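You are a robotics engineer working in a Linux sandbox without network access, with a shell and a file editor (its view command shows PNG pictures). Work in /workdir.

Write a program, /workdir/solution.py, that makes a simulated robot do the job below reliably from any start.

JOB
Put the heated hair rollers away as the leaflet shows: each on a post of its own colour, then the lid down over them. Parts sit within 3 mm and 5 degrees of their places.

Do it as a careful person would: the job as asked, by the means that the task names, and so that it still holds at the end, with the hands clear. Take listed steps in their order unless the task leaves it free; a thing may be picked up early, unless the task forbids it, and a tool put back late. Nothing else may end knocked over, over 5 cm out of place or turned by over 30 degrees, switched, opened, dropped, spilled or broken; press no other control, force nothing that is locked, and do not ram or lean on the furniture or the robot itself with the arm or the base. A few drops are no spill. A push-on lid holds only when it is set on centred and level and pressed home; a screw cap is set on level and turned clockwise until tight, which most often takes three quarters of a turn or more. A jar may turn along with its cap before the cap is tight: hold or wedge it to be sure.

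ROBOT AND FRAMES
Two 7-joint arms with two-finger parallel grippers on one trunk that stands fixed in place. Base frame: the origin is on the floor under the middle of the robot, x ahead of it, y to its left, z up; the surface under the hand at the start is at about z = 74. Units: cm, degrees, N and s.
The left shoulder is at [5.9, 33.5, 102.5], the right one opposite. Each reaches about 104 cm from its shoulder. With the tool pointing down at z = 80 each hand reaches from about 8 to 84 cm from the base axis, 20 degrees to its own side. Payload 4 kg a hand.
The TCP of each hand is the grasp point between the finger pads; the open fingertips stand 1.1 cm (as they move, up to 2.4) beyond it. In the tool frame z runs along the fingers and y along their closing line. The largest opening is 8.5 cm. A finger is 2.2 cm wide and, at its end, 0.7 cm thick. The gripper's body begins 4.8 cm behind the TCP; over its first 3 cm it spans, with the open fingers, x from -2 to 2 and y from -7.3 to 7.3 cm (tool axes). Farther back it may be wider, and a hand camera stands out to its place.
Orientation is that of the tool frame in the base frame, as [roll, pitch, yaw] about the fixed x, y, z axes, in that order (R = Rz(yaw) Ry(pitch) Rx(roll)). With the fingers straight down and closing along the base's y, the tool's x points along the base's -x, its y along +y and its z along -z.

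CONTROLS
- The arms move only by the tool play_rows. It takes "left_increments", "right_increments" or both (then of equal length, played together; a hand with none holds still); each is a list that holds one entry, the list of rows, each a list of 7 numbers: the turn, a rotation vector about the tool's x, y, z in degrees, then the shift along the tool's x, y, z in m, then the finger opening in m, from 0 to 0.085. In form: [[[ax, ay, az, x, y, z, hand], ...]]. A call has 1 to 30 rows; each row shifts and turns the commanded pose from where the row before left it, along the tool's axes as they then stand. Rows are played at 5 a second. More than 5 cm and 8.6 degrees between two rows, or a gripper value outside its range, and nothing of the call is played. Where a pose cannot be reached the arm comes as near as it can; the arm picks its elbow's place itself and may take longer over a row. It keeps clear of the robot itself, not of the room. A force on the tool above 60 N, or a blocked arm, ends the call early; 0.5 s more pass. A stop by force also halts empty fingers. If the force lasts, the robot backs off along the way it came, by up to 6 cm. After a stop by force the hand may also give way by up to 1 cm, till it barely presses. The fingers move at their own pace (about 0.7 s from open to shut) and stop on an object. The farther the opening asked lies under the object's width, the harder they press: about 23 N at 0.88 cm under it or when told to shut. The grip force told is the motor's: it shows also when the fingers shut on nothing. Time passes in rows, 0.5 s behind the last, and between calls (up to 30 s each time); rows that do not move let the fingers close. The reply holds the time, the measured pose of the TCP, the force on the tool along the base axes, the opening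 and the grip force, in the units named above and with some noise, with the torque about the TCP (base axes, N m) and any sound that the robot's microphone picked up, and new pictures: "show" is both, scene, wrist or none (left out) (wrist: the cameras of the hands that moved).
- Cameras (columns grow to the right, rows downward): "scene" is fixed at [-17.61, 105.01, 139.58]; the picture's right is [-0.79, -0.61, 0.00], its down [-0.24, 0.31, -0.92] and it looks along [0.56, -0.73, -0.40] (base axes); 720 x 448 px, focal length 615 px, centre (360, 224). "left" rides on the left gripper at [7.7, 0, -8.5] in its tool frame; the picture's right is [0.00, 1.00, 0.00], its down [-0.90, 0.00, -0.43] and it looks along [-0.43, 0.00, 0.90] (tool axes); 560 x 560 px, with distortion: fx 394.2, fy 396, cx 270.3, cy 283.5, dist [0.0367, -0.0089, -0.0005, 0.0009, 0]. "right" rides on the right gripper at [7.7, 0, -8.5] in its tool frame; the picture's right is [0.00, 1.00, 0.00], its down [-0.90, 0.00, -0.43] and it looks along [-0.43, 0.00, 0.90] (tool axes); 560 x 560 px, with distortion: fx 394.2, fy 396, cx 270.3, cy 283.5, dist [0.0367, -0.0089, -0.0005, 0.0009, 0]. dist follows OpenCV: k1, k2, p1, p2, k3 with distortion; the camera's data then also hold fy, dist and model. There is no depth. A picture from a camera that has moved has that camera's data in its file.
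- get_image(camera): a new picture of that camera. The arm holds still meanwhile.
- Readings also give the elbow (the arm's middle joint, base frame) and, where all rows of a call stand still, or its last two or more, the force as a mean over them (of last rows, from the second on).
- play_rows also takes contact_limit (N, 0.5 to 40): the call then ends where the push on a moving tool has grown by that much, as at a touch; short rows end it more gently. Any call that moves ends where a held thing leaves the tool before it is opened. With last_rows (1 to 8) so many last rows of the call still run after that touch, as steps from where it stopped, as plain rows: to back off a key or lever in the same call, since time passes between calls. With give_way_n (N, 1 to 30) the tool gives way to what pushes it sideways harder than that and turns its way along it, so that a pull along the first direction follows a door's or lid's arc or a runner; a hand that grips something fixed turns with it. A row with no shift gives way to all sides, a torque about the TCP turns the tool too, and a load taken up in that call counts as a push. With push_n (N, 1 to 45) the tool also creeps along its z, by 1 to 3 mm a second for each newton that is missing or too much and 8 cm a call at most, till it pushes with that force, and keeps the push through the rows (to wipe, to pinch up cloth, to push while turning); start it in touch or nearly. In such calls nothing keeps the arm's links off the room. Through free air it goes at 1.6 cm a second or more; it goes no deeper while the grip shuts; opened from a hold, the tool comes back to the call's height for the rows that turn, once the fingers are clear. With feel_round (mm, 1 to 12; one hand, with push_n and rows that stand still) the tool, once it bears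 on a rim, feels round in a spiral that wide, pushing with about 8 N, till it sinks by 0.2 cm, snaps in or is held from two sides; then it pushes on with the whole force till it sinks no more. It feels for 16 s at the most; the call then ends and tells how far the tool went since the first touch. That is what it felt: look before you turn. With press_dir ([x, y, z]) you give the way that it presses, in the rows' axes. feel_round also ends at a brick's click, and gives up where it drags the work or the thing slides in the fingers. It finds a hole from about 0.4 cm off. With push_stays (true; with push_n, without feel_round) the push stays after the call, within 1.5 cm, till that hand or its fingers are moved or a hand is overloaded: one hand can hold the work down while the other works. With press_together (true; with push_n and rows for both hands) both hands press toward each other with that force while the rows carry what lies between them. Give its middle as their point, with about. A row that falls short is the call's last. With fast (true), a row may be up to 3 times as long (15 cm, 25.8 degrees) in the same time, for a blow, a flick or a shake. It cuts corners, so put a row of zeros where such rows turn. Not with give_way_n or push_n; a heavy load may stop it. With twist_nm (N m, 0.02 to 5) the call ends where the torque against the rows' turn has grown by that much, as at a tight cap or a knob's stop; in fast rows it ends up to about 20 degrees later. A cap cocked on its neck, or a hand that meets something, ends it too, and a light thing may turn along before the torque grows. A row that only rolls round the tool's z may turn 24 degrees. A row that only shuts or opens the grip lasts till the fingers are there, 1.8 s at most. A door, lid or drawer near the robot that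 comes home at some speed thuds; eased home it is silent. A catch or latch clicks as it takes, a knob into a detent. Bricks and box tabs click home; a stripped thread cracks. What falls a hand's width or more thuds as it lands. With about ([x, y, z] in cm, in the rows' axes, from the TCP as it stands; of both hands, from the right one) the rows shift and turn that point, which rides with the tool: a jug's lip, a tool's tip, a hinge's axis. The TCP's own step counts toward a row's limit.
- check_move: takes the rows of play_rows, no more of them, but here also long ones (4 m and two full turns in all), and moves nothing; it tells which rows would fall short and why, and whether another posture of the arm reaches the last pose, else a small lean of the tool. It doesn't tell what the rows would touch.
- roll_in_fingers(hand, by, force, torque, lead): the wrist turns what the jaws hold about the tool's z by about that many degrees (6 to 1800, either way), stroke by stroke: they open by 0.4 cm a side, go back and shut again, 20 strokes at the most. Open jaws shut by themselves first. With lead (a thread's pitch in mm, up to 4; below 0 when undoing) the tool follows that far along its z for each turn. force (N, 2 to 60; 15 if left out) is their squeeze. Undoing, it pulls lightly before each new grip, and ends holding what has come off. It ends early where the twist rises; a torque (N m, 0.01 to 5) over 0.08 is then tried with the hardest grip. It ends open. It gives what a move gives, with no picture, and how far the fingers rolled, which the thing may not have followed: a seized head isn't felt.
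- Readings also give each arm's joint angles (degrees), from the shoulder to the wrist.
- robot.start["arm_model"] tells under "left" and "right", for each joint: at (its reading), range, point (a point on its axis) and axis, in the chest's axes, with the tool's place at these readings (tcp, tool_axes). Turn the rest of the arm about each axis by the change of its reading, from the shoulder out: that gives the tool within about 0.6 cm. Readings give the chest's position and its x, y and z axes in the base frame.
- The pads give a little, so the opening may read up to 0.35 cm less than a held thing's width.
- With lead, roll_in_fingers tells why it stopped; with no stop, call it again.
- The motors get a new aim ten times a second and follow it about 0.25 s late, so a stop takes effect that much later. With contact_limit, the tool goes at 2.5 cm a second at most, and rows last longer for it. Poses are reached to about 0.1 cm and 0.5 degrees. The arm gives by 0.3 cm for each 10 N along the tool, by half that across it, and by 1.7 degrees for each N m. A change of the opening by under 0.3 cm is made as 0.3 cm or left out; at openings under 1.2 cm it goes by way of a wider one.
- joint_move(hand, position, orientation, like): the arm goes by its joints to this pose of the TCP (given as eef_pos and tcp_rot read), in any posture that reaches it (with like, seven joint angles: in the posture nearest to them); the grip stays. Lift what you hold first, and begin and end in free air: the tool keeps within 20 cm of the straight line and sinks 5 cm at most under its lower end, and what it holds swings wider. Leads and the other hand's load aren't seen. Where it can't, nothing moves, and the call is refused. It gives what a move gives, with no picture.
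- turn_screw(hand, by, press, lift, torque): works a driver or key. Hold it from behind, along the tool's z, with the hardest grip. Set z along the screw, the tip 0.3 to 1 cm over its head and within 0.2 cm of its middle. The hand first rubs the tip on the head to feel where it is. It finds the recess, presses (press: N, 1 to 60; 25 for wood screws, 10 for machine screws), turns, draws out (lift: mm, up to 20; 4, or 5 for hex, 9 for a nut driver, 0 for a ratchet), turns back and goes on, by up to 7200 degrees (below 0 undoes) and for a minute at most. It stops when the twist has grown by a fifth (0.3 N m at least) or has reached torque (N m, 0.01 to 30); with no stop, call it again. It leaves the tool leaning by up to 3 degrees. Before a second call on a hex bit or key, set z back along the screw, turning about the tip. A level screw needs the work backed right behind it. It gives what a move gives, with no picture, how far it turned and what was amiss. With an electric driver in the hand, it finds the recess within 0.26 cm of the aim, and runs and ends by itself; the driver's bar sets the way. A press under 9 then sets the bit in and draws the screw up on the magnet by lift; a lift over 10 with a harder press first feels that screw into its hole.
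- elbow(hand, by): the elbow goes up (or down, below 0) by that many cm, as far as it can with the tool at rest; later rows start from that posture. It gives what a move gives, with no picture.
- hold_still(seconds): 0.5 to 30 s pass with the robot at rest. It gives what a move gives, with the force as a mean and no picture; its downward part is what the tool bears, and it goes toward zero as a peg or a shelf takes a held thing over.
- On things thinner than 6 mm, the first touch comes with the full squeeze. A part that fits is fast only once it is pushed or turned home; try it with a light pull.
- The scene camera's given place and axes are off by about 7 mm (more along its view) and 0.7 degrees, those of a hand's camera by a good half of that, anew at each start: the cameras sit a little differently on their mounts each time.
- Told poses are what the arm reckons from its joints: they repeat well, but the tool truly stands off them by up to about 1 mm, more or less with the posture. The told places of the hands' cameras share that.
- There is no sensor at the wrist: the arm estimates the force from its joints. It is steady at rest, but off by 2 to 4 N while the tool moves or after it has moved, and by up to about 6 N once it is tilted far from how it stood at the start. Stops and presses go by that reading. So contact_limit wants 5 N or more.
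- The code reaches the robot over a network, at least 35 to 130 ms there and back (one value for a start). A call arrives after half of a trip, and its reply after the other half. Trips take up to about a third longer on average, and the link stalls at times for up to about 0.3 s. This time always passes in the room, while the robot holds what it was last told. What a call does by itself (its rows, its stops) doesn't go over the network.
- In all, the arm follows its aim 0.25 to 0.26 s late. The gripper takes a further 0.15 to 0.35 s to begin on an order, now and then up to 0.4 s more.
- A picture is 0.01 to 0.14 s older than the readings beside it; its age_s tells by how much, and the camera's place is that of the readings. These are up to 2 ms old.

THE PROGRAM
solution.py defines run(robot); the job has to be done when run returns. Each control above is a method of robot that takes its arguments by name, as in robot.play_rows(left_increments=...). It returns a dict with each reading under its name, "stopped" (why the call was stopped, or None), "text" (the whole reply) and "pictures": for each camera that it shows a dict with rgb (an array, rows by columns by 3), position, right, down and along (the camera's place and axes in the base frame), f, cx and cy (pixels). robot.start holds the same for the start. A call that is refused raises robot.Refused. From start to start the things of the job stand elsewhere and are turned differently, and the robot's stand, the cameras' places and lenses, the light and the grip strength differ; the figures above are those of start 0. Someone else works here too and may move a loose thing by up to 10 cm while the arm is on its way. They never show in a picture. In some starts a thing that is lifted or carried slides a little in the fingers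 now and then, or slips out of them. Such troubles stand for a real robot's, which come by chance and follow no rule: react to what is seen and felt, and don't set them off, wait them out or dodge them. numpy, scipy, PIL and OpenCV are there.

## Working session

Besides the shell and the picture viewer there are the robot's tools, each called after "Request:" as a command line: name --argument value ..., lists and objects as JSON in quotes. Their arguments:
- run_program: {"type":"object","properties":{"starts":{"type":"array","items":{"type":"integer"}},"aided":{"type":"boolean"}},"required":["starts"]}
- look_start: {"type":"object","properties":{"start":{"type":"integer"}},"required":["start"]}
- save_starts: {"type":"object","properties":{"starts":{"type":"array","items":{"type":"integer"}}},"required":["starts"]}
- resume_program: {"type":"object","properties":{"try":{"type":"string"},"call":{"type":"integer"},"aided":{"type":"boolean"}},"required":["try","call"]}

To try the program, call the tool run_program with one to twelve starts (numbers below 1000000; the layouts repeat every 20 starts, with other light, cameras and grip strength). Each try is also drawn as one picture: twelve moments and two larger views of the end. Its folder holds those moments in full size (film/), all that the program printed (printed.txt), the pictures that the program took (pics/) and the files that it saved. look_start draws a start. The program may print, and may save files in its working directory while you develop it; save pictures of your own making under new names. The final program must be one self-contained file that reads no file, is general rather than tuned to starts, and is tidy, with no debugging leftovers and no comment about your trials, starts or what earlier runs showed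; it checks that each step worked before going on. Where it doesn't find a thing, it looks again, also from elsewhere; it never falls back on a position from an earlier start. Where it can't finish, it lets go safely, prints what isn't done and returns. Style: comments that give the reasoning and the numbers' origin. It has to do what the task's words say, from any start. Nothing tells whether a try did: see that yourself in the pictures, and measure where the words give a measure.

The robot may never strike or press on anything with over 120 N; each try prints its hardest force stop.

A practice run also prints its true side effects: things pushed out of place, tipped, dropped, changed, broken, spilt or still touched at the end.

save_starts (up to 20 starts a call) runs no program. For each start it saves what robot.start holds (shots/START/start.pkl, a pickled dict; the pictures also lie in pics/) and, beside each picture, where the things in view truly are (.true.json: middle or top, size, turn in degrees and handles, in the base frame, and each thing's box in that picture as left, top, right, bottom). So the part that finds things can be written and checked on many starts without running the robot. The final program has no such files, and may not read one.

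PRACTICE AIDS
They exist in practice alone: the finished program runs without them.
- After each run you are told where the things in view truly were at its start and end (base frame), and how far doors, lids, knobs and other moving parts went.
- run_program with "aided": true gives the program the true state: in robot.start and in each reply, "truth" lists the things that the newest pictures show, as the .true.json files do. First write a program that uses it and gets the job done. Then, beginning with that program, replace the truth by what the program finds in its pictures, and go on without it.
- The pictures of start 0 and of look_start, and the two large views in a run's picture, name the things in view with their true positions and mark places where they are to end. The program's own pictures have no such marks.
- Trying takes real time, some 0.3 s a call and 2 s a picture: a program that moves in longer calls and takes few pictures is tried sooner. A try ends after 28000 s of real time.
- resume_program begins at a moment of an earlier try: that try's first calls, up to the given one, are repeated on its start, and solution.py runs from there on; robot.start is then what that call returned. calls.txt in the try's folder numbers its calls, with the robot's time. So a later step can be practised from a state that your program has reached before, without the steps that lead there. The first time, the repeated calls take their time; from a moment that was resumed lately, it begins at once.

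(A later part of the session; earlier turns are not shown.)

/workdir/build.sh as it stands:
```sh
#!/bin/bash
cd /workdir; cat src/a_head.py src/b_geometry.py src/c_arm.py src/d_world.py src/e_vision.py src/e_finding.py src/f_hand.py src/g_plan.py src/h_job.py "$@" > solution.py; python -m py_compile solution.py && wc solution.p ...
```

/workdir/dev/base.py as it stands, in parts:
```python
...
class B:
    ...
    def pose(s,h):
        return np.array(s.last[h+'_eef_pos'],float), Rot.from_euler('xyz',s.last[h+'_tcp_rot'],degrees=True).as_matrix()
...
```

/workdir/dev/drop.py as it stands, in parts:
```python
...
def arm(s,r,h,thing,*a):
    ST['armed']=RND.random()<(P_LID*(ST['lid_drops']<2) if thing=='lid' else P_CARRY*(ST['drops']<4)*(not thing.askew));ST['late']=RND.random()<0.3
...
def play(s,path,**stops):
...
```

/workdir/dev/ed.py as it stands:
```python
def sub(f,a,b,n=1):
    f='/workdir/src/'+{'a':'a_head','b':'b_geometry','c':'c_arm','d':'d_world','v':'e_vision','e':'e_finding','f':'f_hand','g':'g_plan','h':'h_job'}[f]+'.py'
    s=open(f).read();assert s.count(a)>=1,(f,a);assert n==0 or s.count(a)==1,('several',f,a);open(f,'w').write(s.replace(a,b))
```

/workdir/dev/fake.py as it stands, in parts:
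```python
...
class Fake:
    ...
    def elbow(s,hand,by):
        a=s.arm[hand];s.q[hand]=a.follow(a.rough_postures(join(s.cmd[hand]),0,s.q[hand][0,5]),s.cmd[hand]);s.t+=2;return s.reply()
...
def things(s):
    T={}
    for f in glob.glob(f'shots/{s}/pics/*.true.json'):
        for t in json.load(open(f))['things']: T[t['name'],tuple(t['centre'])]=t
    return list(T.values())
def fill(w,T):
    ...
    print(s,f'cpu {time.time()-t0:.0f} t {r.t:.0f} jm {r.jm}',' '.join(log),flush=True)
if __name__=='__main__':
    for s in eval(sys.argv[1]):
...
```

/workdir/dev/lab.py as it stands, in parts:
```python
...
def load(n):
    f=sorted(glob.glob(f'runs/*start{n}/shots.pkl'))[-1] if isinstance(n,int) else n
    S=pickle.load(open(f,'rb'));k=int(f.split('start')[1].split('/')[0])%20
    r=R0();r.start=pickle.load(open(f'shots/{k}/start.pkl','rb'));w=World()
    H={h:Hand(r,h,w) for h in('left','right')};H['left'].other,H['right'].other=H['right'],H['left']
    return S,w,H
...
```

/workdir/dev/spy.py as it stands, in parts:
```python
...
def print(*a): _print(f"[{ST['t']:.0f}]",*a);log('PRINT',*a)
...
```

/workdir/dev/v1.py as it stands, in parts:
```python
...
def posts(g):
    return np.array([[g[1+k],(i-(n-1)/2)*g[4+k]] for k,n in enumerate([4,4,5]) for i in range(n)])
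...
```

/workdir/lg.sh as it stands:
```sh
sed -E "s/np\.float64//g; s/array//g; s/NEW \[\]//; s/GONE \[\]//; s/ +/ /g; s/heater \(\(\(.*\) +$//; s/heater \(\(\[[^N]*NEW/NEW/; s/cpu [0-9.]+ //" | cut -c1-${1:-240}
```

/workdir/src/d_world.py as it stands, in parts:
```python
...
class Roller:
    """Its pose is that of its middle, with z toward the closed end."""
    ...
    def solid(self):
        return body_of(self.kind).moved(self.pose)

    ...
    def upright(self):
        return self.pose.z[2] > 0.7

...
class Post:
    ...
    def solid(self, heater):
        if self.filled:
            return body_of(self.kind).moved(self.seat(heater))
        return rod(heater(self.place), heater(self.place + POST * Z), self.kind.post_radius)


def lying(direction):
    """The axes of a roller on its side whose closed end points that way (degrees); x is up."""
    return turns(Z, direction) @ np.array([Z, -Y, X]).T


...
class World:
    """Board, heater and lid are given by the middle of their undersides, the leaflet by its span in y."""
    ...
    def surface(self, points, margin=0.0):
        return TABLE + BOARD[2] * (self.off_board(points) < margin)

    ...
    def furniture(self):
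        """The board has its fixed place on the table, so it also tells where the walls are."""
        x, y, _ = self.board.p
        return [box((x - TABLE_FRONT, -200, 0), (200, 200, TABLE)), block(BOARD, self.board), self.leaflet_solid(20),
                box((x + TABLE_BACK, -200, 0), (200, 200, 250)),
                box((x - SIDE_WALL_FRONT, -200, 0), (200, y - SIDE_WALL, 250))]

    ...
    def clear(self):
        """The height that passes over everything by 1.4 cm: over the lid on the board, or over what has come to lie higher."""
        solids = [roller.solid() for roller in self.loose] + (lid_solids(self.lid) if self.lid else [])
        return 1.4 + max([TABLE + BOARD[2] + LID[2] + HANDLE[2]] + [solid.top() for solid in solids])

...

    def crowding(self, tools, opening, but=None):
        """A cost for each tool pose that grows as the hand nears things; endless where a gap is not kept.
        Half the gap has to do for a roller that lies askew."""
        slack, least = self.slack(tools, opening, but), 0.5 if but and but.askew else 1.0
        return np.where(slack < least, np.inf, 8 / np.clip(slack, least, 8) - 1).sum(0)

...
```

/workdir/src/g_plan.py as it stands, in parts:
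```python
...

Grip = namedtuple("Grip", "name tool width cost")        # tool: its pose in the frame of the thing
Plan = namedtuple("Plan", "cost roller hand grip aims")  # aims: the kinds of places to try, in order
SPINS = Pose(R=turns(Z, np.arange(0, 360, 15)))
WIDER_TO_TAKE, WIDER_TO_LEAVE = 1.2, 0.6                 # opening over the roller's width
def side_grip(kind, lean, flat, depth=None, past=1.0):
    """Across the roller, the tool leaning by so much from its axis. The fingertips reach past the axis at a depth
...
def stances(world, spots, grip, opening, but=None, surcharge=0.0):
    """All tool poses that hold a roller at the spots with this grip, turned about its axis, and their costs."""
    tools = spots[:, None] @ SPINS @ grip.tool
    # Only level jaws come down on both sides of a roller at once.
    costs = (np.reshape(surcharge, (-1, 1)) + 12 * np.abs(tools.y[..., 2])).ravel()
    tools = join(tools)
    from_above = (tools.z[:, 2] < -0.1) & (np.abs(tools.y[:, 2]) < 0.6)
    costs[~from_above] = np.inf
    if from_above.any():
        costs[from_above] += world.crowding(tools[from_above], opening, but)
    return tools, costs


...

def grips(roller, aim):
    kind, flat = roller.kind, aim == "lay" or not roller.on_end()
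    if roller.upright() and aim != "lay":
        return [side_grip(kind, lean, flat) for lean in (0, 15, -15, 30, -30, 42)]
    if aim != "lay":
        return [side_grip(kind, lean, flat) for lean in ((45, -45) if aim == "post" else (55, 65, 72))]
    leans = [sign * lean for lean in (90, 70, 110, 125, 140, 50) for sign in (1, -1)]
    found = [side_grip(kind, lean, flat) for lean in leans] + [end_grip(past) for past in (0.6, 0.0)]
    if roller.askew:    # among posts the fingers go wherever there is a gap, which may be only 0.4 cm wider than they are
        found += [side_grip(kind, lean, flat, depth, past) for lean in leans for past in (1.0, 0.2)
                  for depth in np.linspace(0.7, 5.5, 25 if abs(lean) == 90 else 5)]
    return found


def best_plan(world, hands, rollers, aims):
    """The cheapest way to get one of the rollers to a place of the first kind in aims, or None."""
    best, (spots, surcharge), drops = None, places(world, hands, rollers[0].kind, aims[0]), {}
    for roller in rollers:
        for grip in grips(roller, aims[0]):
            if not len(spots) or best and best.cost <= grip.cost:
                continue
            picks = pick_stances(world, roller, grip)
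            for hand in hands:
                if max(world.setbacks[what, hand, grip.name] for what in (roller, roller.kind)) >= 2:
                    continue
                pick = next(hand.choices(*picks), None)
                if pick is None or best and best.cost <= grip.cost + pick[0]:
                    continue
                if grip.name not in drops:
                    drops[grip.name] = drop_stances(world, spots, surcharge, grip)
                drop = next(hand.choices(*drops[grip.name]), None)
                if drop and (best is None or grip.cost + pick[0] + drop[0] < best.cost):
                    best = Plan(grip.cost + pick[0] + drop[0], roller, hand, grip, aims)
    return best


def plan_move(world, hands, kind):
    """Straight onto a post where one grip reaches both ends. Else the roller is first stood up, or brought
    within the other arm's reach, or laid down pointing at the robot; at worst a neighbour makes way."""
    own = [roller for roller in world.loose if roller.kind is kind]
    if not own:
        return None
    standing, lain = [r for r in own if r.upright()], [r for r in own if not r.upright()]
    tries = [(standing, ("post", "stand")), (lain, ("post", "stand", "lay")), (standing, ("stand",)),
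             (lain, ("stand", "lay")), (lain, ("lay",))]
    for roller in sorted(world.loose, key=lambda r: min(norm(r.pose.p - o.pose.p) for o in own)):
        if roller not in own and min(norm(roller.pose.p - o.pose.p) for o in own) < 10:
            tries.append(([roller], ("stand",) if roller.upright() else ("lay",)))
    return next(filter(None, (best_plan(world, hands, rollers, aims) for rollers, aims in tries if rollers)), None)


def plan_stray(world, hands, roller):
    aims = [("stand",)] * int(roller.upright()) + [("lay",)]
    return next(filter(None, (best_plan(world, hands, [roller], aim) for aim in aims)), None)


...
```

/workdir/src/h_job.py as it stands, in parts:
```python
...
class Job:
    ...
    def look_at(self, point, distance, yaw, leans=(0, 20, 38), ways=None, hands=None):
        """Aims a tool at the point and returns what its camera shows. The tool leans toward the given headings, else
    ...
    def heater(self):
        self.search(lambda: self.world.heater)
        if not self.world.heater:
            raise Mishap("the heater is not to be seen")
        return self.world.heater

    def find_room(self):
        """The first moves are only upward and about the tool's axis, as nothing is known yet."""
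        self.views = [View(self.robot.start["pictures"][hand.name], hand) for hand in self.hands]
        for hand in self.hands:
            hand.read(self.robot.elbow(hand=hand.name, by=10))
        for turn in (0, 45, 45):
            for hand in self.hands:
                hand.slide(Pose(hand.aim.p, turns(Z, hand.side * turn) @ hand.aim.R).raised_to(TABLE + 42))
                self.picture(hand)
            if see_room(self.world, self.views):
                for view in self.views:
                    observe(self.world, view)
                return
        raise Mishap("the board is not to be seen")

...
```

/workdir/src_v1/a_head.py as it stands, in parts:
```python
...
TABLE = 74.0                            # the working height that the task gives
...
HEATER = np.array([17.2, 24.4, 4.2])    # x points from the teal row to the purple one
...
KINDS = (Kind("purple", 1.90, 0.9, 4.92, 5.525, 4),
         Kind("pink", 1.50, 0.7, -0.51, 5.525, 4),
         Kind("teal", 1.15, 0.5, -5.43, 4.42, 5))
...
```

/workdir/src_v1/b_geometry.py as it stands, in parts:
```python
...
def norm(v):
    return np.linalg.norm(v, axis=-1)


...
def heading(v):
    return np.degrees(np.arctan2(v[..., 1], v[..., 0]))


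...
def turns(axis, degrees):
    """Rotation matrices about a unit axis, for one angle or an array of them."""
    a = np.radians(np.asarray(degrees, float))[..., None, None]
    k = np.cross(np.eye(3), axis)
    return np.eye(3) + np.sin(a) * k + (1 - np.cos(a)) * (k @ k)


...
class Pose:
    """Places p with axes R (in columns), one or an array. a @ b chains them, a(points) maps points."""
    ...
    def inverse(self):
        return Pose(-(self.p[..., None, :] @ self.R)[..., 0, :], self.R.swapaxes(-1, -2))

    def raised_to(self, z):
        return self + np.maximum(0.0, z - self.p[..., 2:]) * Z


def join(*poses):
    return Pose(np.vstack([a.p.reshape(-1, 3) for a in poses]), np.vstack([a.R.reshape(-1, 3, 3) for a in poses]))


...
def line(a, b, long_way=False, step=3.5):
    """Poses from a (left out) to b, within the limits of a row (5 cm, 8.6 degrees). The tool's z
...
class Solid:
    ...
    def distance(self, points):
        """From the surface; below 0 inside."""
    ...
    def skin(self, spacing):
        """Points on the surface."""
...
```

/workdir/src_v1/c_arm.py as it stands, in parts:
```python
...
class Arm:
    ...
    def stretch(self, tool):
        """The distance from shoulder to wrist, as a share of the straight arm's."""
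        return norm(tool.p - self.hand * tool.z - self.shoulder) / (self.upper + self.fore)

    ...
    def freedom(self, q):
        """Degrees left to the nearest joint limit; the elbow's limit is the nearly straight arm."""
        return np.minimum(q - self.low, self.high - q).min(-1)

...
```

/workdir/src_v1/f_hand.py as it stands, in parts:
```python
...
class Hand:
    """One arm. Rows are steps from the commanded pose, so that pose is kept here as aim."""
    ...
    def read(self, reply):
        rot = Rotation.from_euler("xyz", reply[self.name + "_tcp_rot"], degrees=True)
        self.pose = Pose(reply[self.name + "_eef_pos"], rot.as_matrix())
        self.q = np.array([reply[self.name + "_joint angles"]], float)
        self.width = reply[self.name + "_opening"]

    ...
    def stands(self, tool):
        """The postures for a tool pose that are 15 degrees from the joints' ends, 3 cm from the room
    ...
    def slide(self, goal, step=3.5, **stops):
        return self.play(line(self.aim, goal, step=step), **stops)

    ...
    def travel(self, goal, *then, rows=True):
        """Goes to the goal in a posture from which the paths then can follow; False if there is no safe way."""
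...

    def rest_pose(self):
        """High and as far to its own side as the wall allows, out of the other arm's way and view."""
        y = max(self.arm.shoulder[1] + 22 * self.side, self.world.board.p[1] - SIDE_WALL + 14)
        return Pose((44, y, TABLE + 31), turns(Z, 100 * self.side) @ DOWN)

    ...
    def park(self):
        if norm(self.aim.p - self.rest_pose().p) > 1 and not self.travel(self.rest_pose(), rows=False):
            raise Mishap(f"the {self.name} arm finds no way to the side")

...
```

View /workdir/view/a.jpg

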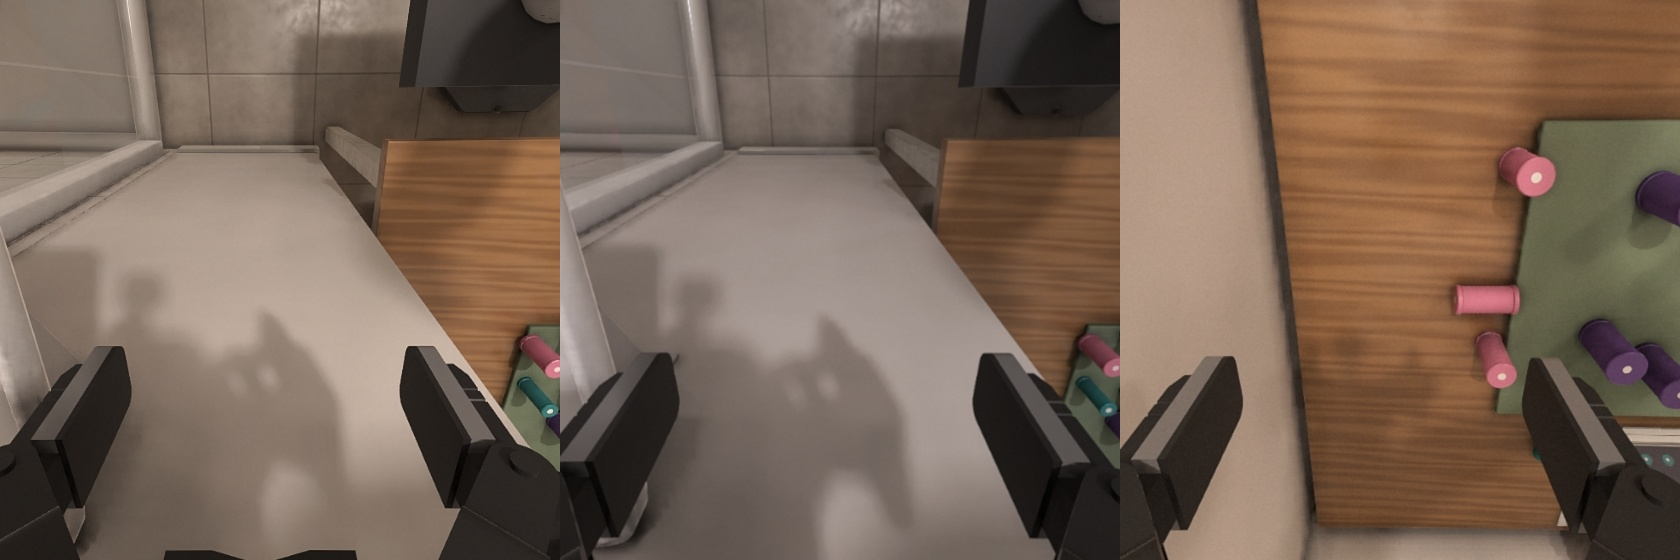

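```bash
cd /workdir && export OMP_NUM_THREADS=1 && cat > /tmp/e3.py <<'EOF'
exec(open('/workdir/dev/ed.py').read())
sub('f','''    def rest_pose(self):''','''    def draw_in(self):
        """A hand that starts far out to its side may be beside a wall or before its end. It comes back a little and
        then straight in, which is safe in both cases, and turns with the arm so that the last joint need not."""
        if abs(self.aim.p[1]) > abs(self.arm.shoulder[1]) + 8:
            back = self.aim + -4 * X
            inside = np.array([back.p[0], 25 * self.side, back.p[2]])
            turn = heading(inside - self.arm.shoulder) - heading(back.p - self.arm.shoulder)
            self.play(join(line(self.aim, back), line(back, Pose(inside, turns(Z, turn) @ back.R))))

    def rest_pose(self):''')
sub('f','''        if norm(self.aim.p - self.rest_pose().p) > 1 and not self.travel(self.rest_pose(), rows=False):
''','''        rest = self.rest_pose()
        if norm(self.aim.p - rest.p) > 1 and not (self.travel(rest, rows=False) or self.travel(rest)):
''')
sub('h','''"""The first moves are only upward and about the tool's axis, as nothing is known yet."""''','''"""The first moves are only inward, upward and about the tool's axis, as nothing is known yet."""''')
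sub('h','''        for hand in self.hands:
            hand.read(self.robot.elbow''','''        for hand in self.hands:
            hand.draw_in()
            hand.read(self.robot.elbow''')
sub('d','''    def crowding(self, tools, opening, but=None):
        """A cost for each tool pose that grows as the hand nears things; endless where a gap is not kept.
        Half the gap has to do for a roller that lies askew."""
        slack, least = self.slack(tools, opening, but), 0.5 if but and but.askew else 1.0
''','''    def crowding(self, tools, opening, but, least):
        """A cost for each tool pose that grows as the hand nears things; endless where the slack is under least."""
        slack = self.slack(tools, opening, but)
''')
sub('g','''Grip = namedtuple("Grip", "name tool width cost")        # tool: its pose in the frame of the thing
Plan = namedtuple("Plan", "cost roller hand grip aims")  # aims: the kinds of places to try, in order
''','''# tool is the tool's pose in the frame of the thing, slack the share of the usual gaps that the hand keeps.
Grip = namedtuple("Grip", "name tool width cost slack", defaults=[1.0])
Plan = namedtuple("Plan", "cost roller hand grip aims")  # aims: the kinds of places to try, in order
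''')
sub('g','world.crowding(tools[from_above], opening, but)','world.crowding(tools[from_above], opening, but, grip.slack)')
sub('g','''def grips(roller, aim):''','''def grips(roller, aim, tight=False):''')
sub('g','''    if roller.askew:    # among posts the fingers go wherever there is a gap, which may be only 0.4 cm wider than they are
        found += [side_grip(kind, lean, flat, depth, past) for lean in leans for past in (1.0, 0.2)
                  for depth in np.linspace(0.7, 5.5, 25 if abs(lean) == 90 else 5)]
    return found
''','''    if tight:       # the fingers go wherever there is a gap, which between posts may be only 0.4 cm wider than they are
        found += [side_grip(kind, lean, flat, depth, past) for lean in leans for past in (1.0, 0.2)
                  for depth in np.linspace(0.7, 5.5, 25 if abs(lean) == 90 else 5)]
    return [grip._replace(slack=0.5) for grip in found] if tight else found
''')
sub('g','''def best_plan(world, hands, rollers, aims):''','''def best_plan(world, hands, rollers, aims, tight=False):''')
sub('g','for grip in grips(roller, aims[0]):','for grip in grips(roller, aims[0], tight):')
sub('g','''    return next(filter(None, (best_plan(world, hands, rollers, aims) for rollers, aims in tries if rollers)), None)
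''','''    return first_plan(world, hands, tries + [(own, ("lay",), True)])
''')
sub('g','''def plan_move(''','''def first_plan(world, hands, tries):
    return next(filter(None, (best_plan(world, hands, *how) for how in tries if how[0])), None)


def plan_move(''')
sub('g','''    aims = [("stand",)] * int(roller.upright()) + [("lay",)]
    return next(filter(None, (best_plan(world, hands, [roller], aim) for aim in aims)), None)
''','''    return first_plan(world, hands, [([roller] * int(roller.upright()), ("stand",)), ([roller], ("lay",)), ([roller], ("lay",), True)])
''')
EOF
python /tmp/e3.py && ./build.sh && cat > dev/p1.py <<'EOF'
# start poses: draw in, park, calibration looks on the kinematic stand-in
exec(open('dev/fake.py').read().split('DBG={}')[0])
exec(compile(open('src/h_job.py').read(),'h','exec'))
observe=lambda w,v:['heater']
Job.picture=lambda s,h:None
for f in sorted(glob.glob('shots/*/start.pkl'))[int(sys.argv[1])::2]:
    k=int(f.split('/')[1]);r=Fake(pickle.load(open(f,'rb')));J=Job(r);w=J.world;fill(w,things(k%20));out=[]
    for h in J.hands:
        q0=h.q;p0=h.aim.p;h.draw_in()
        if norm(p0-h.aim.p)>1: out.append(('in',p0,h.aim.p,h.q[0],h.arm.freedom(h.q)))
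        h.read(r.elbow(h.name,10));h.slide(h.aim.raised_to(TABLE+42))
    try:
        n=[bool(J.look_at(w.heater(HEATER[2]*Z),d,y,(l,l+15,45),hands=[h])) for h,(d,y,l) in product(J.hands,((24,10,20),(28,100,0),(20,170,28),(18,260,0)))]
        if sum(n)<8: out.append(n)
    except Mishap as e: out.append(e)
    if out: print(k,*out,flush=True)
EOF
time (python dev/p1.py 0 > view/p0.txt 2>&1 & python dev/p1.py 1 > view/p1.txt 2>&1; wait); cat view/p0.txt view/p1.txt | cut -c1-220
```

```text
 1853 12357 97164 solution.py
84 ('in', array([ 24.3, -62.8, 115.6]), array([ 20.3, -25. , 115.6]), array([-36.7, -27.5, -29.1, 101.1, -13.4, 103. , -79.1]), array([14.]))
122 ('in', array([ 52.7, -41.2, 101.9]), array([ 48.7, -25. , 101.9]), array([  48. ,   24.4,   55.6,   90.3,  -20.6,   76.1, -148.4]), array([26.6]))
144 ('in', array([ 24.2, -62.8, 117.1]), array([ 20.2, -25. , 117.1]), array([ -4.7, -21.6, -17.1,  98.5,  -6.3, 102.1, -98.7]), array([14.9]))
175 ('in', array([ 52.9, -48.1, 103.4]), array([ 48.9, -25. , 103.4]), array([  42.2,   21.7,   46.1,   87.8,  -15.9,   77.2, -144.6]), array([30.4]))
real	0m36.840s
user	1m8.955s
sys	0m0.436s
```

```bash
cd /workdir && export OMP_NUM_THREADS=1 && cat > dev/p2.py <<'EOF'
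# rollers lying at random near the heater / lid: is there a plan?
exec(open('dev/fake.py').read().split('DBG={}')[0])
rng=np.random.default_rng(int(sys.argv[1]));N=int(sys.argv[2])
def world(k):
    r=Fake(pickle.load(open(f'shots/{k}/start.pkl','rb')));w=World();fill(w,things(k));H=[Hand(r,n,w) for n in('left','right')];H[0].other,H[1].other=H[1],H[0]
    for h in H: h.read(r.elbow(h.name,10))
    return w,H
def case(k,kind,p,d,nfill):
    w,H=world(k)
    for q in w.posts[:nfill]: q.filled=True
    w.loose=[];o=Roller(kind,Pose(p,lying(d)),1.0);return w,H,o
def report(k,w,H,o):
    w.loose=[o];t0=time.time();p=plan_move(w,H,o.kind);l=w.heater.inverse()@o.pose
    print(k,o.kind.name,o.pose.p,round(float(heading(o.pose.z))),'in heater',l.p[:2],round(float(heading(l.z))),f'{time.time()-t0:.0f}s',p and (p.hand.name,p.grip.name,p.grip.slack,p.aims[0],round(float(p.cost))),flush=True)
if __name__=='__main__':
  if sys.argv[1]=='0':
    for d in (45,225): report(3,*case(3,KINDS[1],[81,30.1,76.5],d,7))
    for d in (134,314): report(6,*case(6,KINDS[2],[63.3,4.8,76.15],d,12))
  n=0
  while n<N:
    k=rng.integers(20);nf=rng.integers(13);w,H=world(k);kind=w.posts[nf].kind
    p=w.heater(np.append(rng.uniform(-1,1,2)*(HEATER[:2]/2+12),0));p[2]=w.surface(p,0.8*kind.radius)+kind.radius;w,H,o=case(k,kind,p,rng.uniform(0,360),nf)
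    gap=min(s.distance(o.solid().skin(.5)).min() for s in w.things()+w.furniture()[2:])
    if not 0<gap<3: continue
    n+=1;print(f'gap {gap:.1f}',end=' ');report(k,w,H,o)
EOF
(timeout 500 python dev/p2.py 0 22 > view/p0.txt 2>&1 & timeout 500 python dev/p2.py 1 26 > view/p1.txt 2>&1; wait); cat view/p0.txt view/p1.txt | sed -E 's/ +/ /g' | cut -c1-200
```

```text
3 pink [81. 30.1 76.5] 45 in heater [-10.2 19.1] 127 7s None
3 pink [81. 30.1 76.5] -135 in heater [-10.2 19.1] -53 7s None
6 teal [63.3 4.8 76.2] 134 in heater [ 4.7 -15.2] 134 11s ('left', 'side -90 5.5 0.2', 0.5, 'lay', 26)
6 teal [63.3 4.8 76.2] -46 in heater [ 4.7 -15.2] -46 10s ('left', 'side 90 0.7 0.2', 0.5, 'lay', 26)
gap 0.3 12 pink [76.5 25.3 76.5] 1 in heater [17.9 15.3] 1 8s ('left', 'side 110 0.7 0.2', 0.5, 'lay', 34)
gap 2.6 0 purple [72.3 23.9 76.9] 86 in heater [13.7 13.9] 86 4s ('left', 'ends 0.6', 1.0, 'lay', 29)
gap 0.5 17 pink [70.8 -3. 76.5] 19 in heater [ 12.2 -13. ] 19 10s ('right', 'side 110 0.7 0.2', 0.5, 'lay', 25)
gap 2.4 8 pink [77.3 15. 76.5] 153 in heater [18.7 -0. ] 153 4s ('left', 'side -70 2.0 1.0', 1.0, 'lay', 24)
gap 2.3 7 purple [78.1 23.9 76.9] -64 in heater [19.5 18.9] -64 4s ('left', 'side 90 3.1 1.0', 1.0, 'lay', 23)
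gap 0.3 4 pink [47.6 24.6 76.5] -28 in heater [-11. 14.6] -28 16s ('right', 'side -90 5.5 0.2', 0.5, 'lay', 23)
gap 2.5 15 purple [48. 18.8 76.9] 81 in heater [-10.6 18.8] 81 5s ('left', 'side -90 3.1 1.0', 1.0, 'lay', 20)
gap 2.3 12 teal [48.2 -7.4 76.2] -119 in heater [-10.4 -17.4] -119 2s ('right', 'side 55 1.6 1.0', 1.0, 'stand', 10)
gap 1.9 0 teal [44.9 4.9 75.2] -32 in heater [-13.7 -5.1] -32 4s ('right', 'side 125 3.1 1.0', 1.0, 'lay', 19)
gap 0.6 11 pink [61.8 0.2 76.5] -171 in heater [ 3.2 -14.8] -171 4s ('right', 'ends 0.0', 1.0, 'lay', 20)
gap 1.8 19 pink [45.7 18.4 75.5] 70 in heater [-12.9 8.4] 70 4s ('right', 'ends 0.6', 1.0, 'lay', 18)
gap 0.3 10 pink [ 68.7 -15.6 76.5] 140 in heater [ 10.1 -15.6] 140 4s ('right', 'side -90 3.1 1.0', 1.0, 'lay', 20)
gap 0.9 5 purple [71.3 4.5 76.9] -4 in heater [12.7 -0.5] -4 4s ('left', 'side 90 3.1 1.0', 1.0, 'lay', 29)
gap 2.0 10 purple [77.7 14.6 76.9] 173 in heater [19.1 14.6] 173 9s ('left', 'side -70 5.5 1.0', 0.5, 'lay', 25)
gap 2.1 17 purple [72.4 4.3 76.9] 117 in heater [13.8 -5.7] 117 10s ('right', 'side 110 5.5 0.2', 0.5, 'lay', 27)
gap 0.1 13 teal [61.8 28.5 76.2] 152 in heater [11.6 -0.7] 48 0s ('left', 'side -45 1.4 1.0', 1.0, 'post', 18)
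gap 0.1 3 purple [80.1 11.2 76.9] -7 in heater [ 8.4 15.5] 75 9s ('left', 'side 110 0.7 1.0', 0.5, 'lay', 25)
gap 2.2 12 pink [72. 11.6 76.5] -67 in heater [13.4 1.6] -67 8s None
gap 0.9 10 teal [ 52.5 -15.9 76.2] 141 in heater [ -6.2 -15.9] 141 4s ('right', 'ends 0.0', 1.0, 'lay', 21)
gap 1.0 6 teal [49.6 5. 76.2] -49 in heater [ -9.1 -15. ] -49 0s ('right', 'side -45 1.4 1.0', 1.0, 'post', 9)
gap 1.4 3 pink [82.5 20.7 76.5] 31 in heater [-0.6 19.3] 113 3s ('left', 'side 110 3.1 1.0', 1.0, 'lay', 36)
gap 0.9 3 teal [47. 22.2 75.2] -117 in heater [ -7.1 -15.7] -35 0s ('left', 'side -45 1.4 1.0', 1.0, 'post', 19)
gap 0.5 14 purple [68.8 38.7 76.9] 42 in heater [19.4 0.8] -26 4s ('left', 'ends 0.6', 1.0, 'lay', 23)
gap 2.2 1 purple [74.3 30.8 76.9] -77 in heater [13.2 8.9] -82 5s ('left', 'ends 0.6', 1.0, 'lay', 24)
gap 2.4 17 purple [71.1 -4.9 76.9] 29 in heater [ 12.5 -14.9] 29 14s ('right', 'side 110 3.1 0.2', 0.5, 'lay', 24)
gap 2.0 16 teal [77.7 -6.9 76.2] 174 in heater [ 19.1 -16.9] 174 1s ('right', 'side 72 2.0 1.0', 1.0, 'stand', 17)
gap 0.9 1 teal [50.3 32.8 76.2] 76 in heater [-10.5 13. ] 71 4s ('left', 'ends 0.0', 1.0, 'lay', 16)
gap 2.2 4 pink [72.6 21. 76.5] 131 in heater [14. 11.] 131 13s ('left', 'side 90 4.5 0.2', 0.5, 'lay', 29)
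gap 2.6 11 pink [78.2 21.1 76.5] -110 in heater [19.6 6.1] -110 0s ('right', 'side -45 1.4 1.0', 1.0, 'post', 20)
gap 1.4 19 purple [78.7 22.5 76.9] 130 in heater [20.1 12.5] 130 0s ('left', 'side 72 2.0 1.0', 1.0, 'stand', 13)
gap 2.0 9 pink [68.8 25.8 76.5] 80 in heater [ -0.9 -18. ] -81 4s ('left', 'side 90 3.1 1.0', 1.0, 'lay', 19)
gap 0.7 11 purple [45.7 23.5 75.9] -155 in heater [-12.9 8.5] -155 0s ('right', 'side -45 1.4 1.0', 1.0, 'post', 9)
gap 2.4 11 purple [77.2 -1.7 76.9] -176 in heater [ 18.6 -16.7] -176 0s ('left', 'side -45 1.4 1.0', 1.0, 'post', 20)
gap 2.2 0 purple [45.2 -4.9 75.9] -167 in heater [-13.4 -14.9] -167 1s ('left', 'side 65 1.9 1.0', 1.0, 'stand', 6)
gap 1.0 6 teal [72.8 41.2 76.2] 8 in heater [14.2 21.2] 8 11s ('left', 'side -90 2.7 0.2', 0.5, 'lay', 27)
gap 1.3 0 pink [66.3 -6.6 76.5] 139 in heater [ 7.6 -16.6] 139 4s ('right', 'ends 0.0', 1.0, 'lay', 21)
gap 1.3 1 pink [78.5 13.4 76.5] 8 in heater [15.8 -8.9] 3 9s ('left', 'side 110 0.7 0.2', 0.5, 'lay', 25)
gap 2.7 15 teal [ 51.9 -17.8 76.2] 139 in heater [ -6.7 -17.8] 139 5s ('right', 'ends 0.0', 1.0, 'lay', 16)
gap 2.8 0 teal [66.6 -6.3 76.2] 9 in heater [ 7.9 -16.3] 9 4s ('right', 'ends 0.0', 1.0, 'lay', 15)
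gap 0.8 18 purple [46.8 -1.8 76.9] -31 in heater [ 11.5 -10.8] 82 4s ('right', 'ends 0.6', 1.0, 'lay', 14)
gap 2.0 5 pink [ 50.5 -10.8 76.5] 175 in heater [ -8.1 -15.8] 175 0s ('left', 'side -45 1.4 1.0', 1.0, 'post', 16)
gap 1.0 3 teal [48.2 8.4 75.2] 159 in heater [ 6.8 -16.4] -119 1s ('right', 'side 55 1.6 1.0', 1.0, 'stand', 7)
gap 2.5 19 purple [77.8 19.3 76.9] -60 in heater [19.2 9.3] -60 5s ('left', 'side 110 3.1 1.0', 1.0, 'lay', 20)
gap 2.3 11 pink [78.7 10.4 76.5] 108 in heater [20.1 -4.6] 108 0s ('left', 'side -45 1.4 1.0', 1.0, 'post', 15)
gap 1.5 3 teal [53.4 27.7 76.2] -165 in heater [-11.7 -8.6] -83 4s ('left', 'ends 0.0', 1.0, 'lay', 18)
gap 0.2 15 teal [67.9 17.8 76.2] 18 in heater [ 9.3 17.8] 18 8s None
gap 2.1 12 pink [44.5 -0.8 75.5] 151 in heater [-14.1 -10.8] 151 1s ('right', 'side 55 1.6 1.0', 1.0, 'stand', 7)
gap 0.3 0 pink [71. 16.9 76.5] -158 in heater [12.4 6.9] -158 15s ('left', 'side -90 4.7 0.2', 0.5, 'lay', 28)
```

```bash
cd /workdir && export OMP_NUM_THREADS=1 && cat > dev/p3.py <<'EOF'
import sys;sys.argv=['',5,0]
exec(open('dev/p2.py').read().split("if __name__")[0].replace("sys.argv[1]","5").replace("sys.argv[2]","0"))
for a in ((12,KINDS[1],[72,11.6,76.5],-67,6),(3,KINDS[1],[81,30.1,76.5],45,7),(15,KINDS[2],[67.9,17.8,76.15],18,10)):
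    w,H,o=case(*a);w.loose=[o];print(a,'lid',w.lid.p,heading(w.lid.x),H[0].arm.upper,H[0].arm.fore,H[0].arm.hand);res=[]
    for g in grips(o,'lay',True):
        tools=join(join(o.pose)[:,None]@SPINS@g.tool);tools=tools[(tools.z[:,2]<-.1)&(np.abs(tools.y[:,2])<.6)]
        if not len(tools): continue
        s=w.slack(tools,g.width+1.2,o)
        for i in range(len(tools)): res.append((round(float(s.min(0)[i]),2),g.name,int(s[:,i].argmin()),tools.z[i].round(2),tools.x[i].round(1),[(round(float(h.arm.stretch(tools[i])),2),round(float(h.arm.stretch(tools[i].raised_to(w.clear()+7))),2),len(h.stands(tools[i]))) for h in H]))
    res.sort(key=lambda r:-r[0])
    for r in res[:3]+[r for r in res[3:] if r[-1][0][2] or r[-1][1][2]][:3]: print('  ',*r)
EOF
python dev/p3.py
```

```text
(12, Kind(name='pink', radius=1.5, post_radius=0.7, row=-0.51, pitch=5.525, count=4), [72, 11.6, 76.5], -67, 6) lid [64.3 37.4 75. ] 70.0 42.079213247388964 31.435738328864574 30.950005465797318
   2.8 side 90 1.1 0.2 7 [-0.2 -0.1 -1. ] [ 0.4 -0.9 -0. ] [(1.05, 1.09, 0), (1.2, 1.23, 0)]
   2.8 side -90 1.1 0.2 7 [-0.2 -0.1 -1. ] [-0.4  0.9  0. ] [(1.05, 1.09, 0), (1.2, 1.23, 0)]
   2.78 side 90 0.9 0.2 7 [-0.2 -0.1 -1. ] [ 0.4 -0.9 -0. ] [(1.06, 1.09, 0), (1.2, 1.23, 0)]
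   1.54 ends 0.0 8 [ 0.  0. -1.] [0.9 0.4 0. ] [(0.95, 0.99, 15), (1.09, 1.13, 0)]
   1.26 ends 0.6 8 [ 0.  0. -1.] [0.9 0.4 0. ] [(0.95, 0.99, 15), (1.09, 1.13, 0)]
   1.23 side 110 0.7 0.2 8 [-0.1 -0.4 -0.9] [ 0.4 -0.8  0.3] [(0.96, 1.0, 16), (1.22, 1.25, 0)]
(3, Kind(name='pink', radius=1.5, post_radius=0.7, row=-0.51, pitch=5.525, count=4), [81, 30.1, 76.5], 45, 7) lid [69.9 42.2 75. ] 3.0000000000000004 42.07184765148604 31.441431044795223 30.94999734643713
   2.35 ends 0.0 19 [-0.2  0.2 -1. ] [-0.7  0.7  0.3] [(1.11, 1.15, 0), (1.35, 1.38, 0)]
   2.18 ends 0.6 19 [-0.2  0.2 -1. ] [-0.7  0.7  0.3] [(1.11, 1.14, 0), (1.35, 1.38, 0)]
   0.84 ends 0.0 2 [-0.3  0.3 -0.9] [-0.6  0.6  0.5] [(1.19, 1.22, 0), (1.37, 1.39, 0)]
   -0.7 ends 0.6 19 [ 0.2 -0.2 -1. ] [-0.7  0.7 -0.3] [(0.94, 0.98, 16), (1.33, 1.36, 0)]
   -0.84 ends 0.0 19 [ 0.2 -0.2 -1. ] [-0.7  0.7 -0.3] [(0.94, 0.98, 16), (1.33, 1.36, 0)]
   -3.0 ends 0.0 19 [ 0.3 -0.3 -0.9] [-0.6  0.6 -0.5] [(0.87, 0.91, 16), (1.33, 1.36, 0)]
(15, Kind(name='teal', radius=1.15, post_radius=0.5, row=-5.43, pitch=4.42, count=5), [67.9, 17.8, 76.15], 18, 10) lid [65.1 28.8 75. ] -93.00000000000004 42.07471850480029 31.436089381789373 30.950012083186266
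   -0.81 ends 0.0 19 [-0.1  0.2 -1. ] [-0.3  0.9  0.3] [(0.94, 0.98, 15), (1.06, 1.09, 0)]
   -0.94 ends 0.0 9 [-0.1  0.5 -0.9] [-0.3  0.8  0.5] [(1.0, 1.03, 0), (1.03, 1.06, 0)]
   -1.16 ends 0.6 9 [-0.1  0.5 -0.9] [-0.3  0.8  0.5] [(1.0, 1.03, 0), (1.03, 1.06, 0)]
   -1.41 side 90 4.9 0.2 5 [-0.1  0.5 -0.9] [ 1.   0.3 -0. ] [(0.99, 1.02, 5), (1.0, 1.03, 0)]
   -1.41 side -90 4.9 0.2 5 [-0.1  0.5 -0.9] [-1.  -0.3  0. ] [(0.99, 1.02, 4), (1.0, 1.03, 0)]
   -1.77 ends 0.6 19 [-0.1  0.2 -1. ] [-0.3  0.9  0.3] [(0.93, 0.98, 15), (1.06, 1.09, 0)]
```

```bash
cd /workdir && for s in 81 82 83 86 87; do echo "--- $s"; grep -E "^==|^taken" runs/012_start$s/log.txt | ./lg.sh 200 | awk '/^==/{if(a)print a" NOT TAKEN";a=$0;next}{if(a!~/ up / || a!~/\(.post/ || $0!~/tilt 0/)print a" | "$0;a=""}' | sed -E "s/proof//; s/taken \[[^]]*\]//" | cut -c1-190; done; grep -h "^taken" runs/012*/log.txt | sed -E 's/.*err\[ *//; s/\].*//' | awk '{d=sqrt($1*$1+$2*$2+$3*$3); if(d>m)m=d; s+=d;n++}END{print n,s/n,m}'
```

```text
--- 81
== purple [ 64.11 -24.84 75.86] lying -93  1.0 right ('lay',) side -90 3.1 1.0 cost 14.2 |  err[ 0.07 -0.11 -0.08] tilt 90
== purple [37.53 14.08 75.85] lying -121  1.4 left ('stand', 'lay') side 65 1.9 1.0 cost 6.1 |  err[-0.1 -0.06 0.02] tilt 90
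== purple [ 47.02 -24.85 75.88] lying -99  1.3 right ('lay',) side -90 3.1 1.0 cost 14.3 |  err[ 0.01 0. -0.07] tilt 90
== purple [37.44 13.99 75.83] lying -121  1.4 left ('stand', 'lay') side 65 1.9 1.0 cost 6.1 |  err[-0.08 -0.03 -0.01] tilt 90
== pink [61.68 18. 82.3 ] up  1.0 left ('stand',) side 0 1.0 1.0 cost 2.5 |  err[ 0.08 0. -0. ] tilt 0
== pink [62.16 12.5 82.3 ] up  1.0 left ('stand',) side 0 1.0 1.0 cost 0.8 |  err[ 0.06 -0.1 0. ] tilt 0
== teal [58.77 15.48 80.31] lying 93  2.4 left ('lay',) side -90 4.3 0.2 cost 34.2 |  err[-0.03 -0.12 0.01] tilt 90
== teal [42.31 34.85 75.11] lying -87  1.4 right ('post', 'stand', 'lay') side -45 1.4 1.0 cost 13.5 |  err[ 0.13 0.03 -0.02] tilt 90
== lid |  err[0.1 0.05 0.03] tilt 0
== lid |  err[ 0.08 -0.12 0.07] tilt 6
== lid |  err[ 0.03 -0.13 0.01] tilt 0
--- 82
== purple [77.11 11.96 78.1 ] up  7.7 left ('post', 'stand') side 15 1.0 1.0 cost 2.8 NOT TAKEN
== purple [41.87 4.49 75.89] lying 168  3.4 left ('stand', 'lay') side 65 1.9 1.0 cost 7.1 |  err[-0.16 0.04 0.01] tilt 89
== teal [ 49.79 -33.27 75.15] lying -84  2.6 right ('lay',) side -90 3.1 1.0 cost 15.8 |  err[-0. 0.04 0.05] tilt 90
== teal [ 41.85 -18.81 75.09] lying 124  1.3 right ('post', 'stand', 'lay') side -45 1.4 1.0 cost 13.6 |  err[ 0.11 -0.27 -0.39] tilt 90
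== teal [37.97 9.7 75.11] lying 1  1.3 left ('lay',) side -90 3.1 1.0 cost 16.4 |  err[-0.04 -0.05 0.06] tilt 89
== teal [40.35 -2.3 75.12] lying 94  1.4 left ('post', 'stand', 'lay') side -45 1.4 1.0 cost 16.2 |  err[-0.09 -0.1 -0.05] tilt 89
== teal [ 83.81 -21.83 75.14] lying -4  3.8 right ('lay',) side 125 3.1 1.0 cost 21.2 |  err[-0.06 -0.04 0.06] tilt 89
== teal [ 41.77 -18.85 75.11] lying 124  0.8 right ('post', 'stand', 'lay') side -45 1.4 1.0 cost 14.4 |  err[ 0.14 -0.3 -0.38] tilt 89
--- 83
== purple [ 62.28 -29.68 75.9 ] lying -97  1.5 right ('lay',) side -90 3.1 1.0 cost 16.8 |  err[ 0.07 -0.11 -0.04] tilt 89
== purple [42.24 10.01 75.83] lying -122  1.4 left ('stand', 'lay') side 65 1.9 1.0 cost 5.5 |  err[-0.05 -0.02 -0.03] tilt 89
== pink [ 88.65 -14.06 75.46] lying 0  1.6 right ('lay',) side 125 3.1 1.0 cost 31.0 |  err[-0.02 0.03 0.02] tilt 89
== pink [ 45.34 -19.93 75.48] lying 126  0.8 right ('stand', 'lay') side 55 1.6 1.0 cost 11.4 |  err[ 0.07 -0.09 -0.14] tilt 89
--- 86
== purple [60.64 -2.96 76.86] lying -174  1.0 right ('lay',) ends 0.0 cost 19.0 |  err[0.04 0.03 0.03] tilt 90
== purple [35.97 6.8 75.9 ] lying 49  0.8 left ('post', 'stand', 'lay') side -45 1.4 1.0 cost 14.4 |  err[ 0.05 -0.03 -0.05] tilt 90
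== pink [ 65.82 -18.24 75.47] lying -89  3.7 right ('lay',) side -90 3.1 1.0 cost 16.4 |  err[ 0.02 -0.01 -0.03] tilt 89
== pink [40.43 20.31 75.47] lying -110  1.3 right ('post', 'stand', 'lay') side -45 1.4 1.0 cost 15.4 |  err[-0.01 -0.01 0.02] tilt 89
== pink [ 50.72 -18.89 75.48] lying -86  2.4 right ('lay',) ends 0.0 cost 22.7 |  err[ 0.05 0.03 -0.02] tilt 89
== pink [42.17 -3.75 75.48] lying 95  0.8 left ('post', 'stand', 'lay') side -45 1.4 1.0 cost 16.1 |  err[ 0.06 -0.05 -0.09] tilt 90
== teal [57.67 0.77 76.1 ] lying -135  3.0 right ('post', 'stand', 'lay') side -45 1.4 1.0 cost 11.6 |  err[ 0.08 0.02 -0.01] tilt 90
== teal [ 53.96 -19.62 75.15] lying -86  6.1 right ('lay',) side 90 3.1 1.0 cost 20.2 |  err[ 0.1 0.11 -0.02] tilt 89
== teal [52.48 -2.2 76.12] lying -177  1.3 right ('post', 'stand', 'lay') side -45 1.4 1.0 cost 15.2 |  err[ 0.11 -0.05 0.02] tilt 89
--- 87
== purple [78.52 -4. 78.11] up  5.4 right ('post', 'stand') side 30 1.0 1.0 cost 3.6 NOT TAKEN
== purple [ 54.06 -21. 76.89] lying 121  1.5 left ('post', 'stand', 'lay') side -45 1.4 1.0 cost 24.1 |  err[ 0.04 0.02 -0.06] tilt 89
== purple [ 42.82 -18.23 75.82] lying -174  2.4 right ('lay',) side -90 3.1 1.0 cost 20.6 |  err[-0.12 0.02 -0.06] tilt 89
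== pink [ 57.01 -34.34 75.54] lying -87  6.3 right ('lay',) side -90 3.1 1.0 cost 11.8 |  err[-0.06 -0.05 -0.03] tilt 90
== teal [ 74.08 -26.84 78.11] up  5.4 right ('stand',) side -15 1.0 1.0 cost 1.3 |  err[-0.11 -0.06 0.02] tilt 0
== pink [ 78.52 -34.17 75.49] lying -95  1.0 right ('lay',) ends 0.0 cost 19.4 |  err[-0.09 0.07 0.01] tilt 90
== pink [ 37.2 -23.47 75.47] lying 120  0.8 right ('post', 'stand', 'lay') side -45 1.4 1.0 cost 14.3 |  err[-0.01 0.01 0.06] tilt 90
== teal [ 67.19 -11.55 76.12] lying 143  8.2 right ('lay',) side -90 3.1 1.0 cost 22.0 |  err[-0.08 -0.02 0.03] tilt 90
== teal [ 41.79 -18.96 75.09] lying 124  1.3 right ('post', 'stand', 'lay') side -45 1.4 1.0 cost 13.6 |  err[-0. -0.08 -0.01] tilt 90
== lid |  err[-0.09 0.09 0.07] tilt 0
== lid |  err[ 0.01 -0.06 0.01] tilt 20
== lid |  err[-0.03 -0. 0.05] tilt 19
== lid |  err[-0.07 0.03 -0.04] tilt 0
99 0.0902565 0.503984
```

View /workdir/runs/012_start87/film.png

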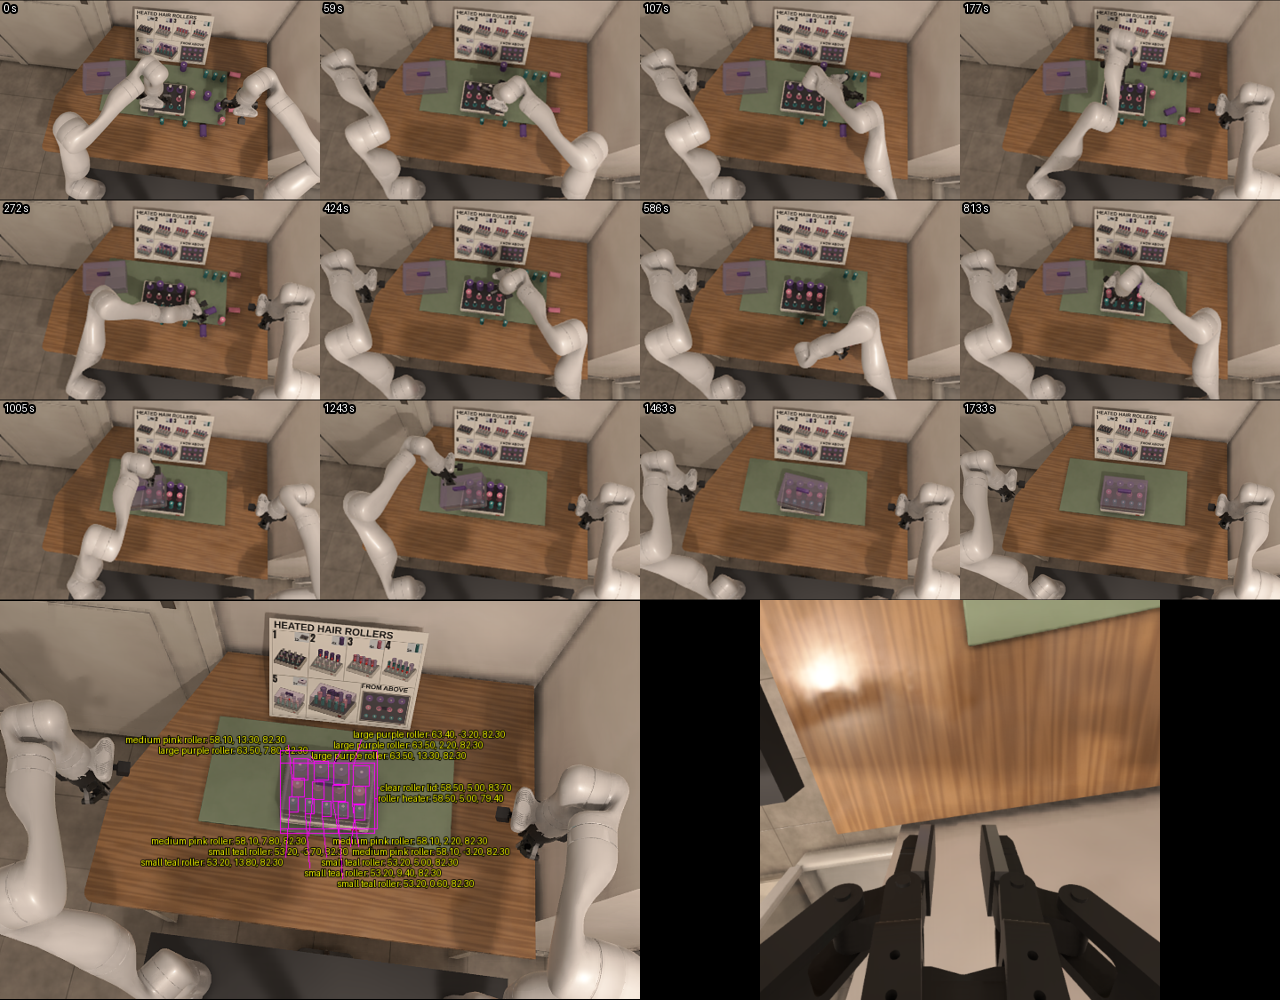

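```bash
cd /workdir && export OMP_NUM_THREADS=1 && grep -A14 "^== teal \[ 41.85" runs/012_start82/log.txt | grep -v steer | ./lg.sh 200; ls -la runs/012_start8*/shots.pkl
```

```text
== teal [ 41.85 -18.81 75.09] lying 124 proof 1.3 right ('post', 'stand', 'lay') side -45 1.4 1.0 cost 13.6
 c353 618.1 play_ r n=1 [41.81, -18.83, 86.72] [-179.9, -0.7, -55.6] F [0.6, 0.7, 0.8] w 3.55 [ 28 24 8 114 -4 42 -74] 
 c354 619.4 play_ r n=2 [41.81, -18.8, 93.45] [-179.8, -0.7, -55.6] F [-0.1, -0.1, -0.5] w 3.55 [ 28 18 8 108 -2 54 -75] 
 c355 623.9 joint r n=0 [56.76, 9.67, 99.24] [-126.7, -1.4, -55.8] F [1.3, -0.4, 0.8] w 3.55 [ 30 29 -19 107 -63 -19 -28] 
 c356 628.4 joint r n=0 [37.96, -13.16, 93.51] [179.9, -44.8, -55.6] F [1.0, 0.3, -0.6] w 3.55 [ 32 40 -46 106 -124 -92 22] 
 c357 629.6 play_ r n=3 [38.0, -13.11, 85.21] [179.8, -44.9, -55.6] F [0.8, -0.1, 0.6] w 3.55 [ 35 49 -42 109 -118 -85 12] 
view 79 take right [] posts [] rollers 1 missing 0 heater (([58.6 , 5. , 75.08]), 0.0) 
 c360 633.6 play_ r n=2 8.0 [38.85, -14.58, 80.98] [179.8, -45.0, -55.6] F [0.1, 0.7, 0.9] w 3.55 [ 35 54 -39 111 -114 -81 8] 
view 80 take right [] posts [] rollers 1 missing 0 heater (([58.6 , 5. , 75.08]), 0.0) 
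 c363 637.9 play_ r n=2 8.0 [40.25, -16.37, 76.44] [179.9, -41.8, -55.8] F [-0.1, -0.4, 0.0] w 3.55 [ 31 58 -37 114 -108 -75 5] 
 c364 639.3 play_ r n=1 [40.26, -16.38, 76.5] [180.0, -41.9, -55.8] F [1.0, 0.0, 1.9] w 2.27 [ 31 58 -37 114 -108 -75 5] 
taken [ 42.01 -19.07 74.71] err[ 0.11 -0.27 -0.39] tilt 90
 c365 641.5 play_ r n=6 [40.27, -16.46, 94.23] [180.0, -41.7, -55.8] F [0.7, -1.6, -0.9] w 2.27 [ 24 36 -48 109 -123 -87 27] 
-rw-r--r-- 1 agent agent 74535686 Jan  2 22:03 runs/012_start81/shots.pkl
-rw-r--r-- 1 agent agent 88456550 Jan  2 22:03 runs/012_start82/shots.pkl
-rw-r--r-- 1 agent agent 38031614 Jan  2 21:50 runs/012_start83/shots.pkl
-rw-r--r-- 1 agent agent  1453293 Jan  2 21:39 runs/012_start84/shots.pkl
-rw-r--r-- 1 agent agent 47147681 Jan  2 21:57 runs/012_start86/shots.pkl
-rw-r--r-- 1 agent agent 86761432 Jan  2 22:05 runs/012_start87/shots.pkl
```

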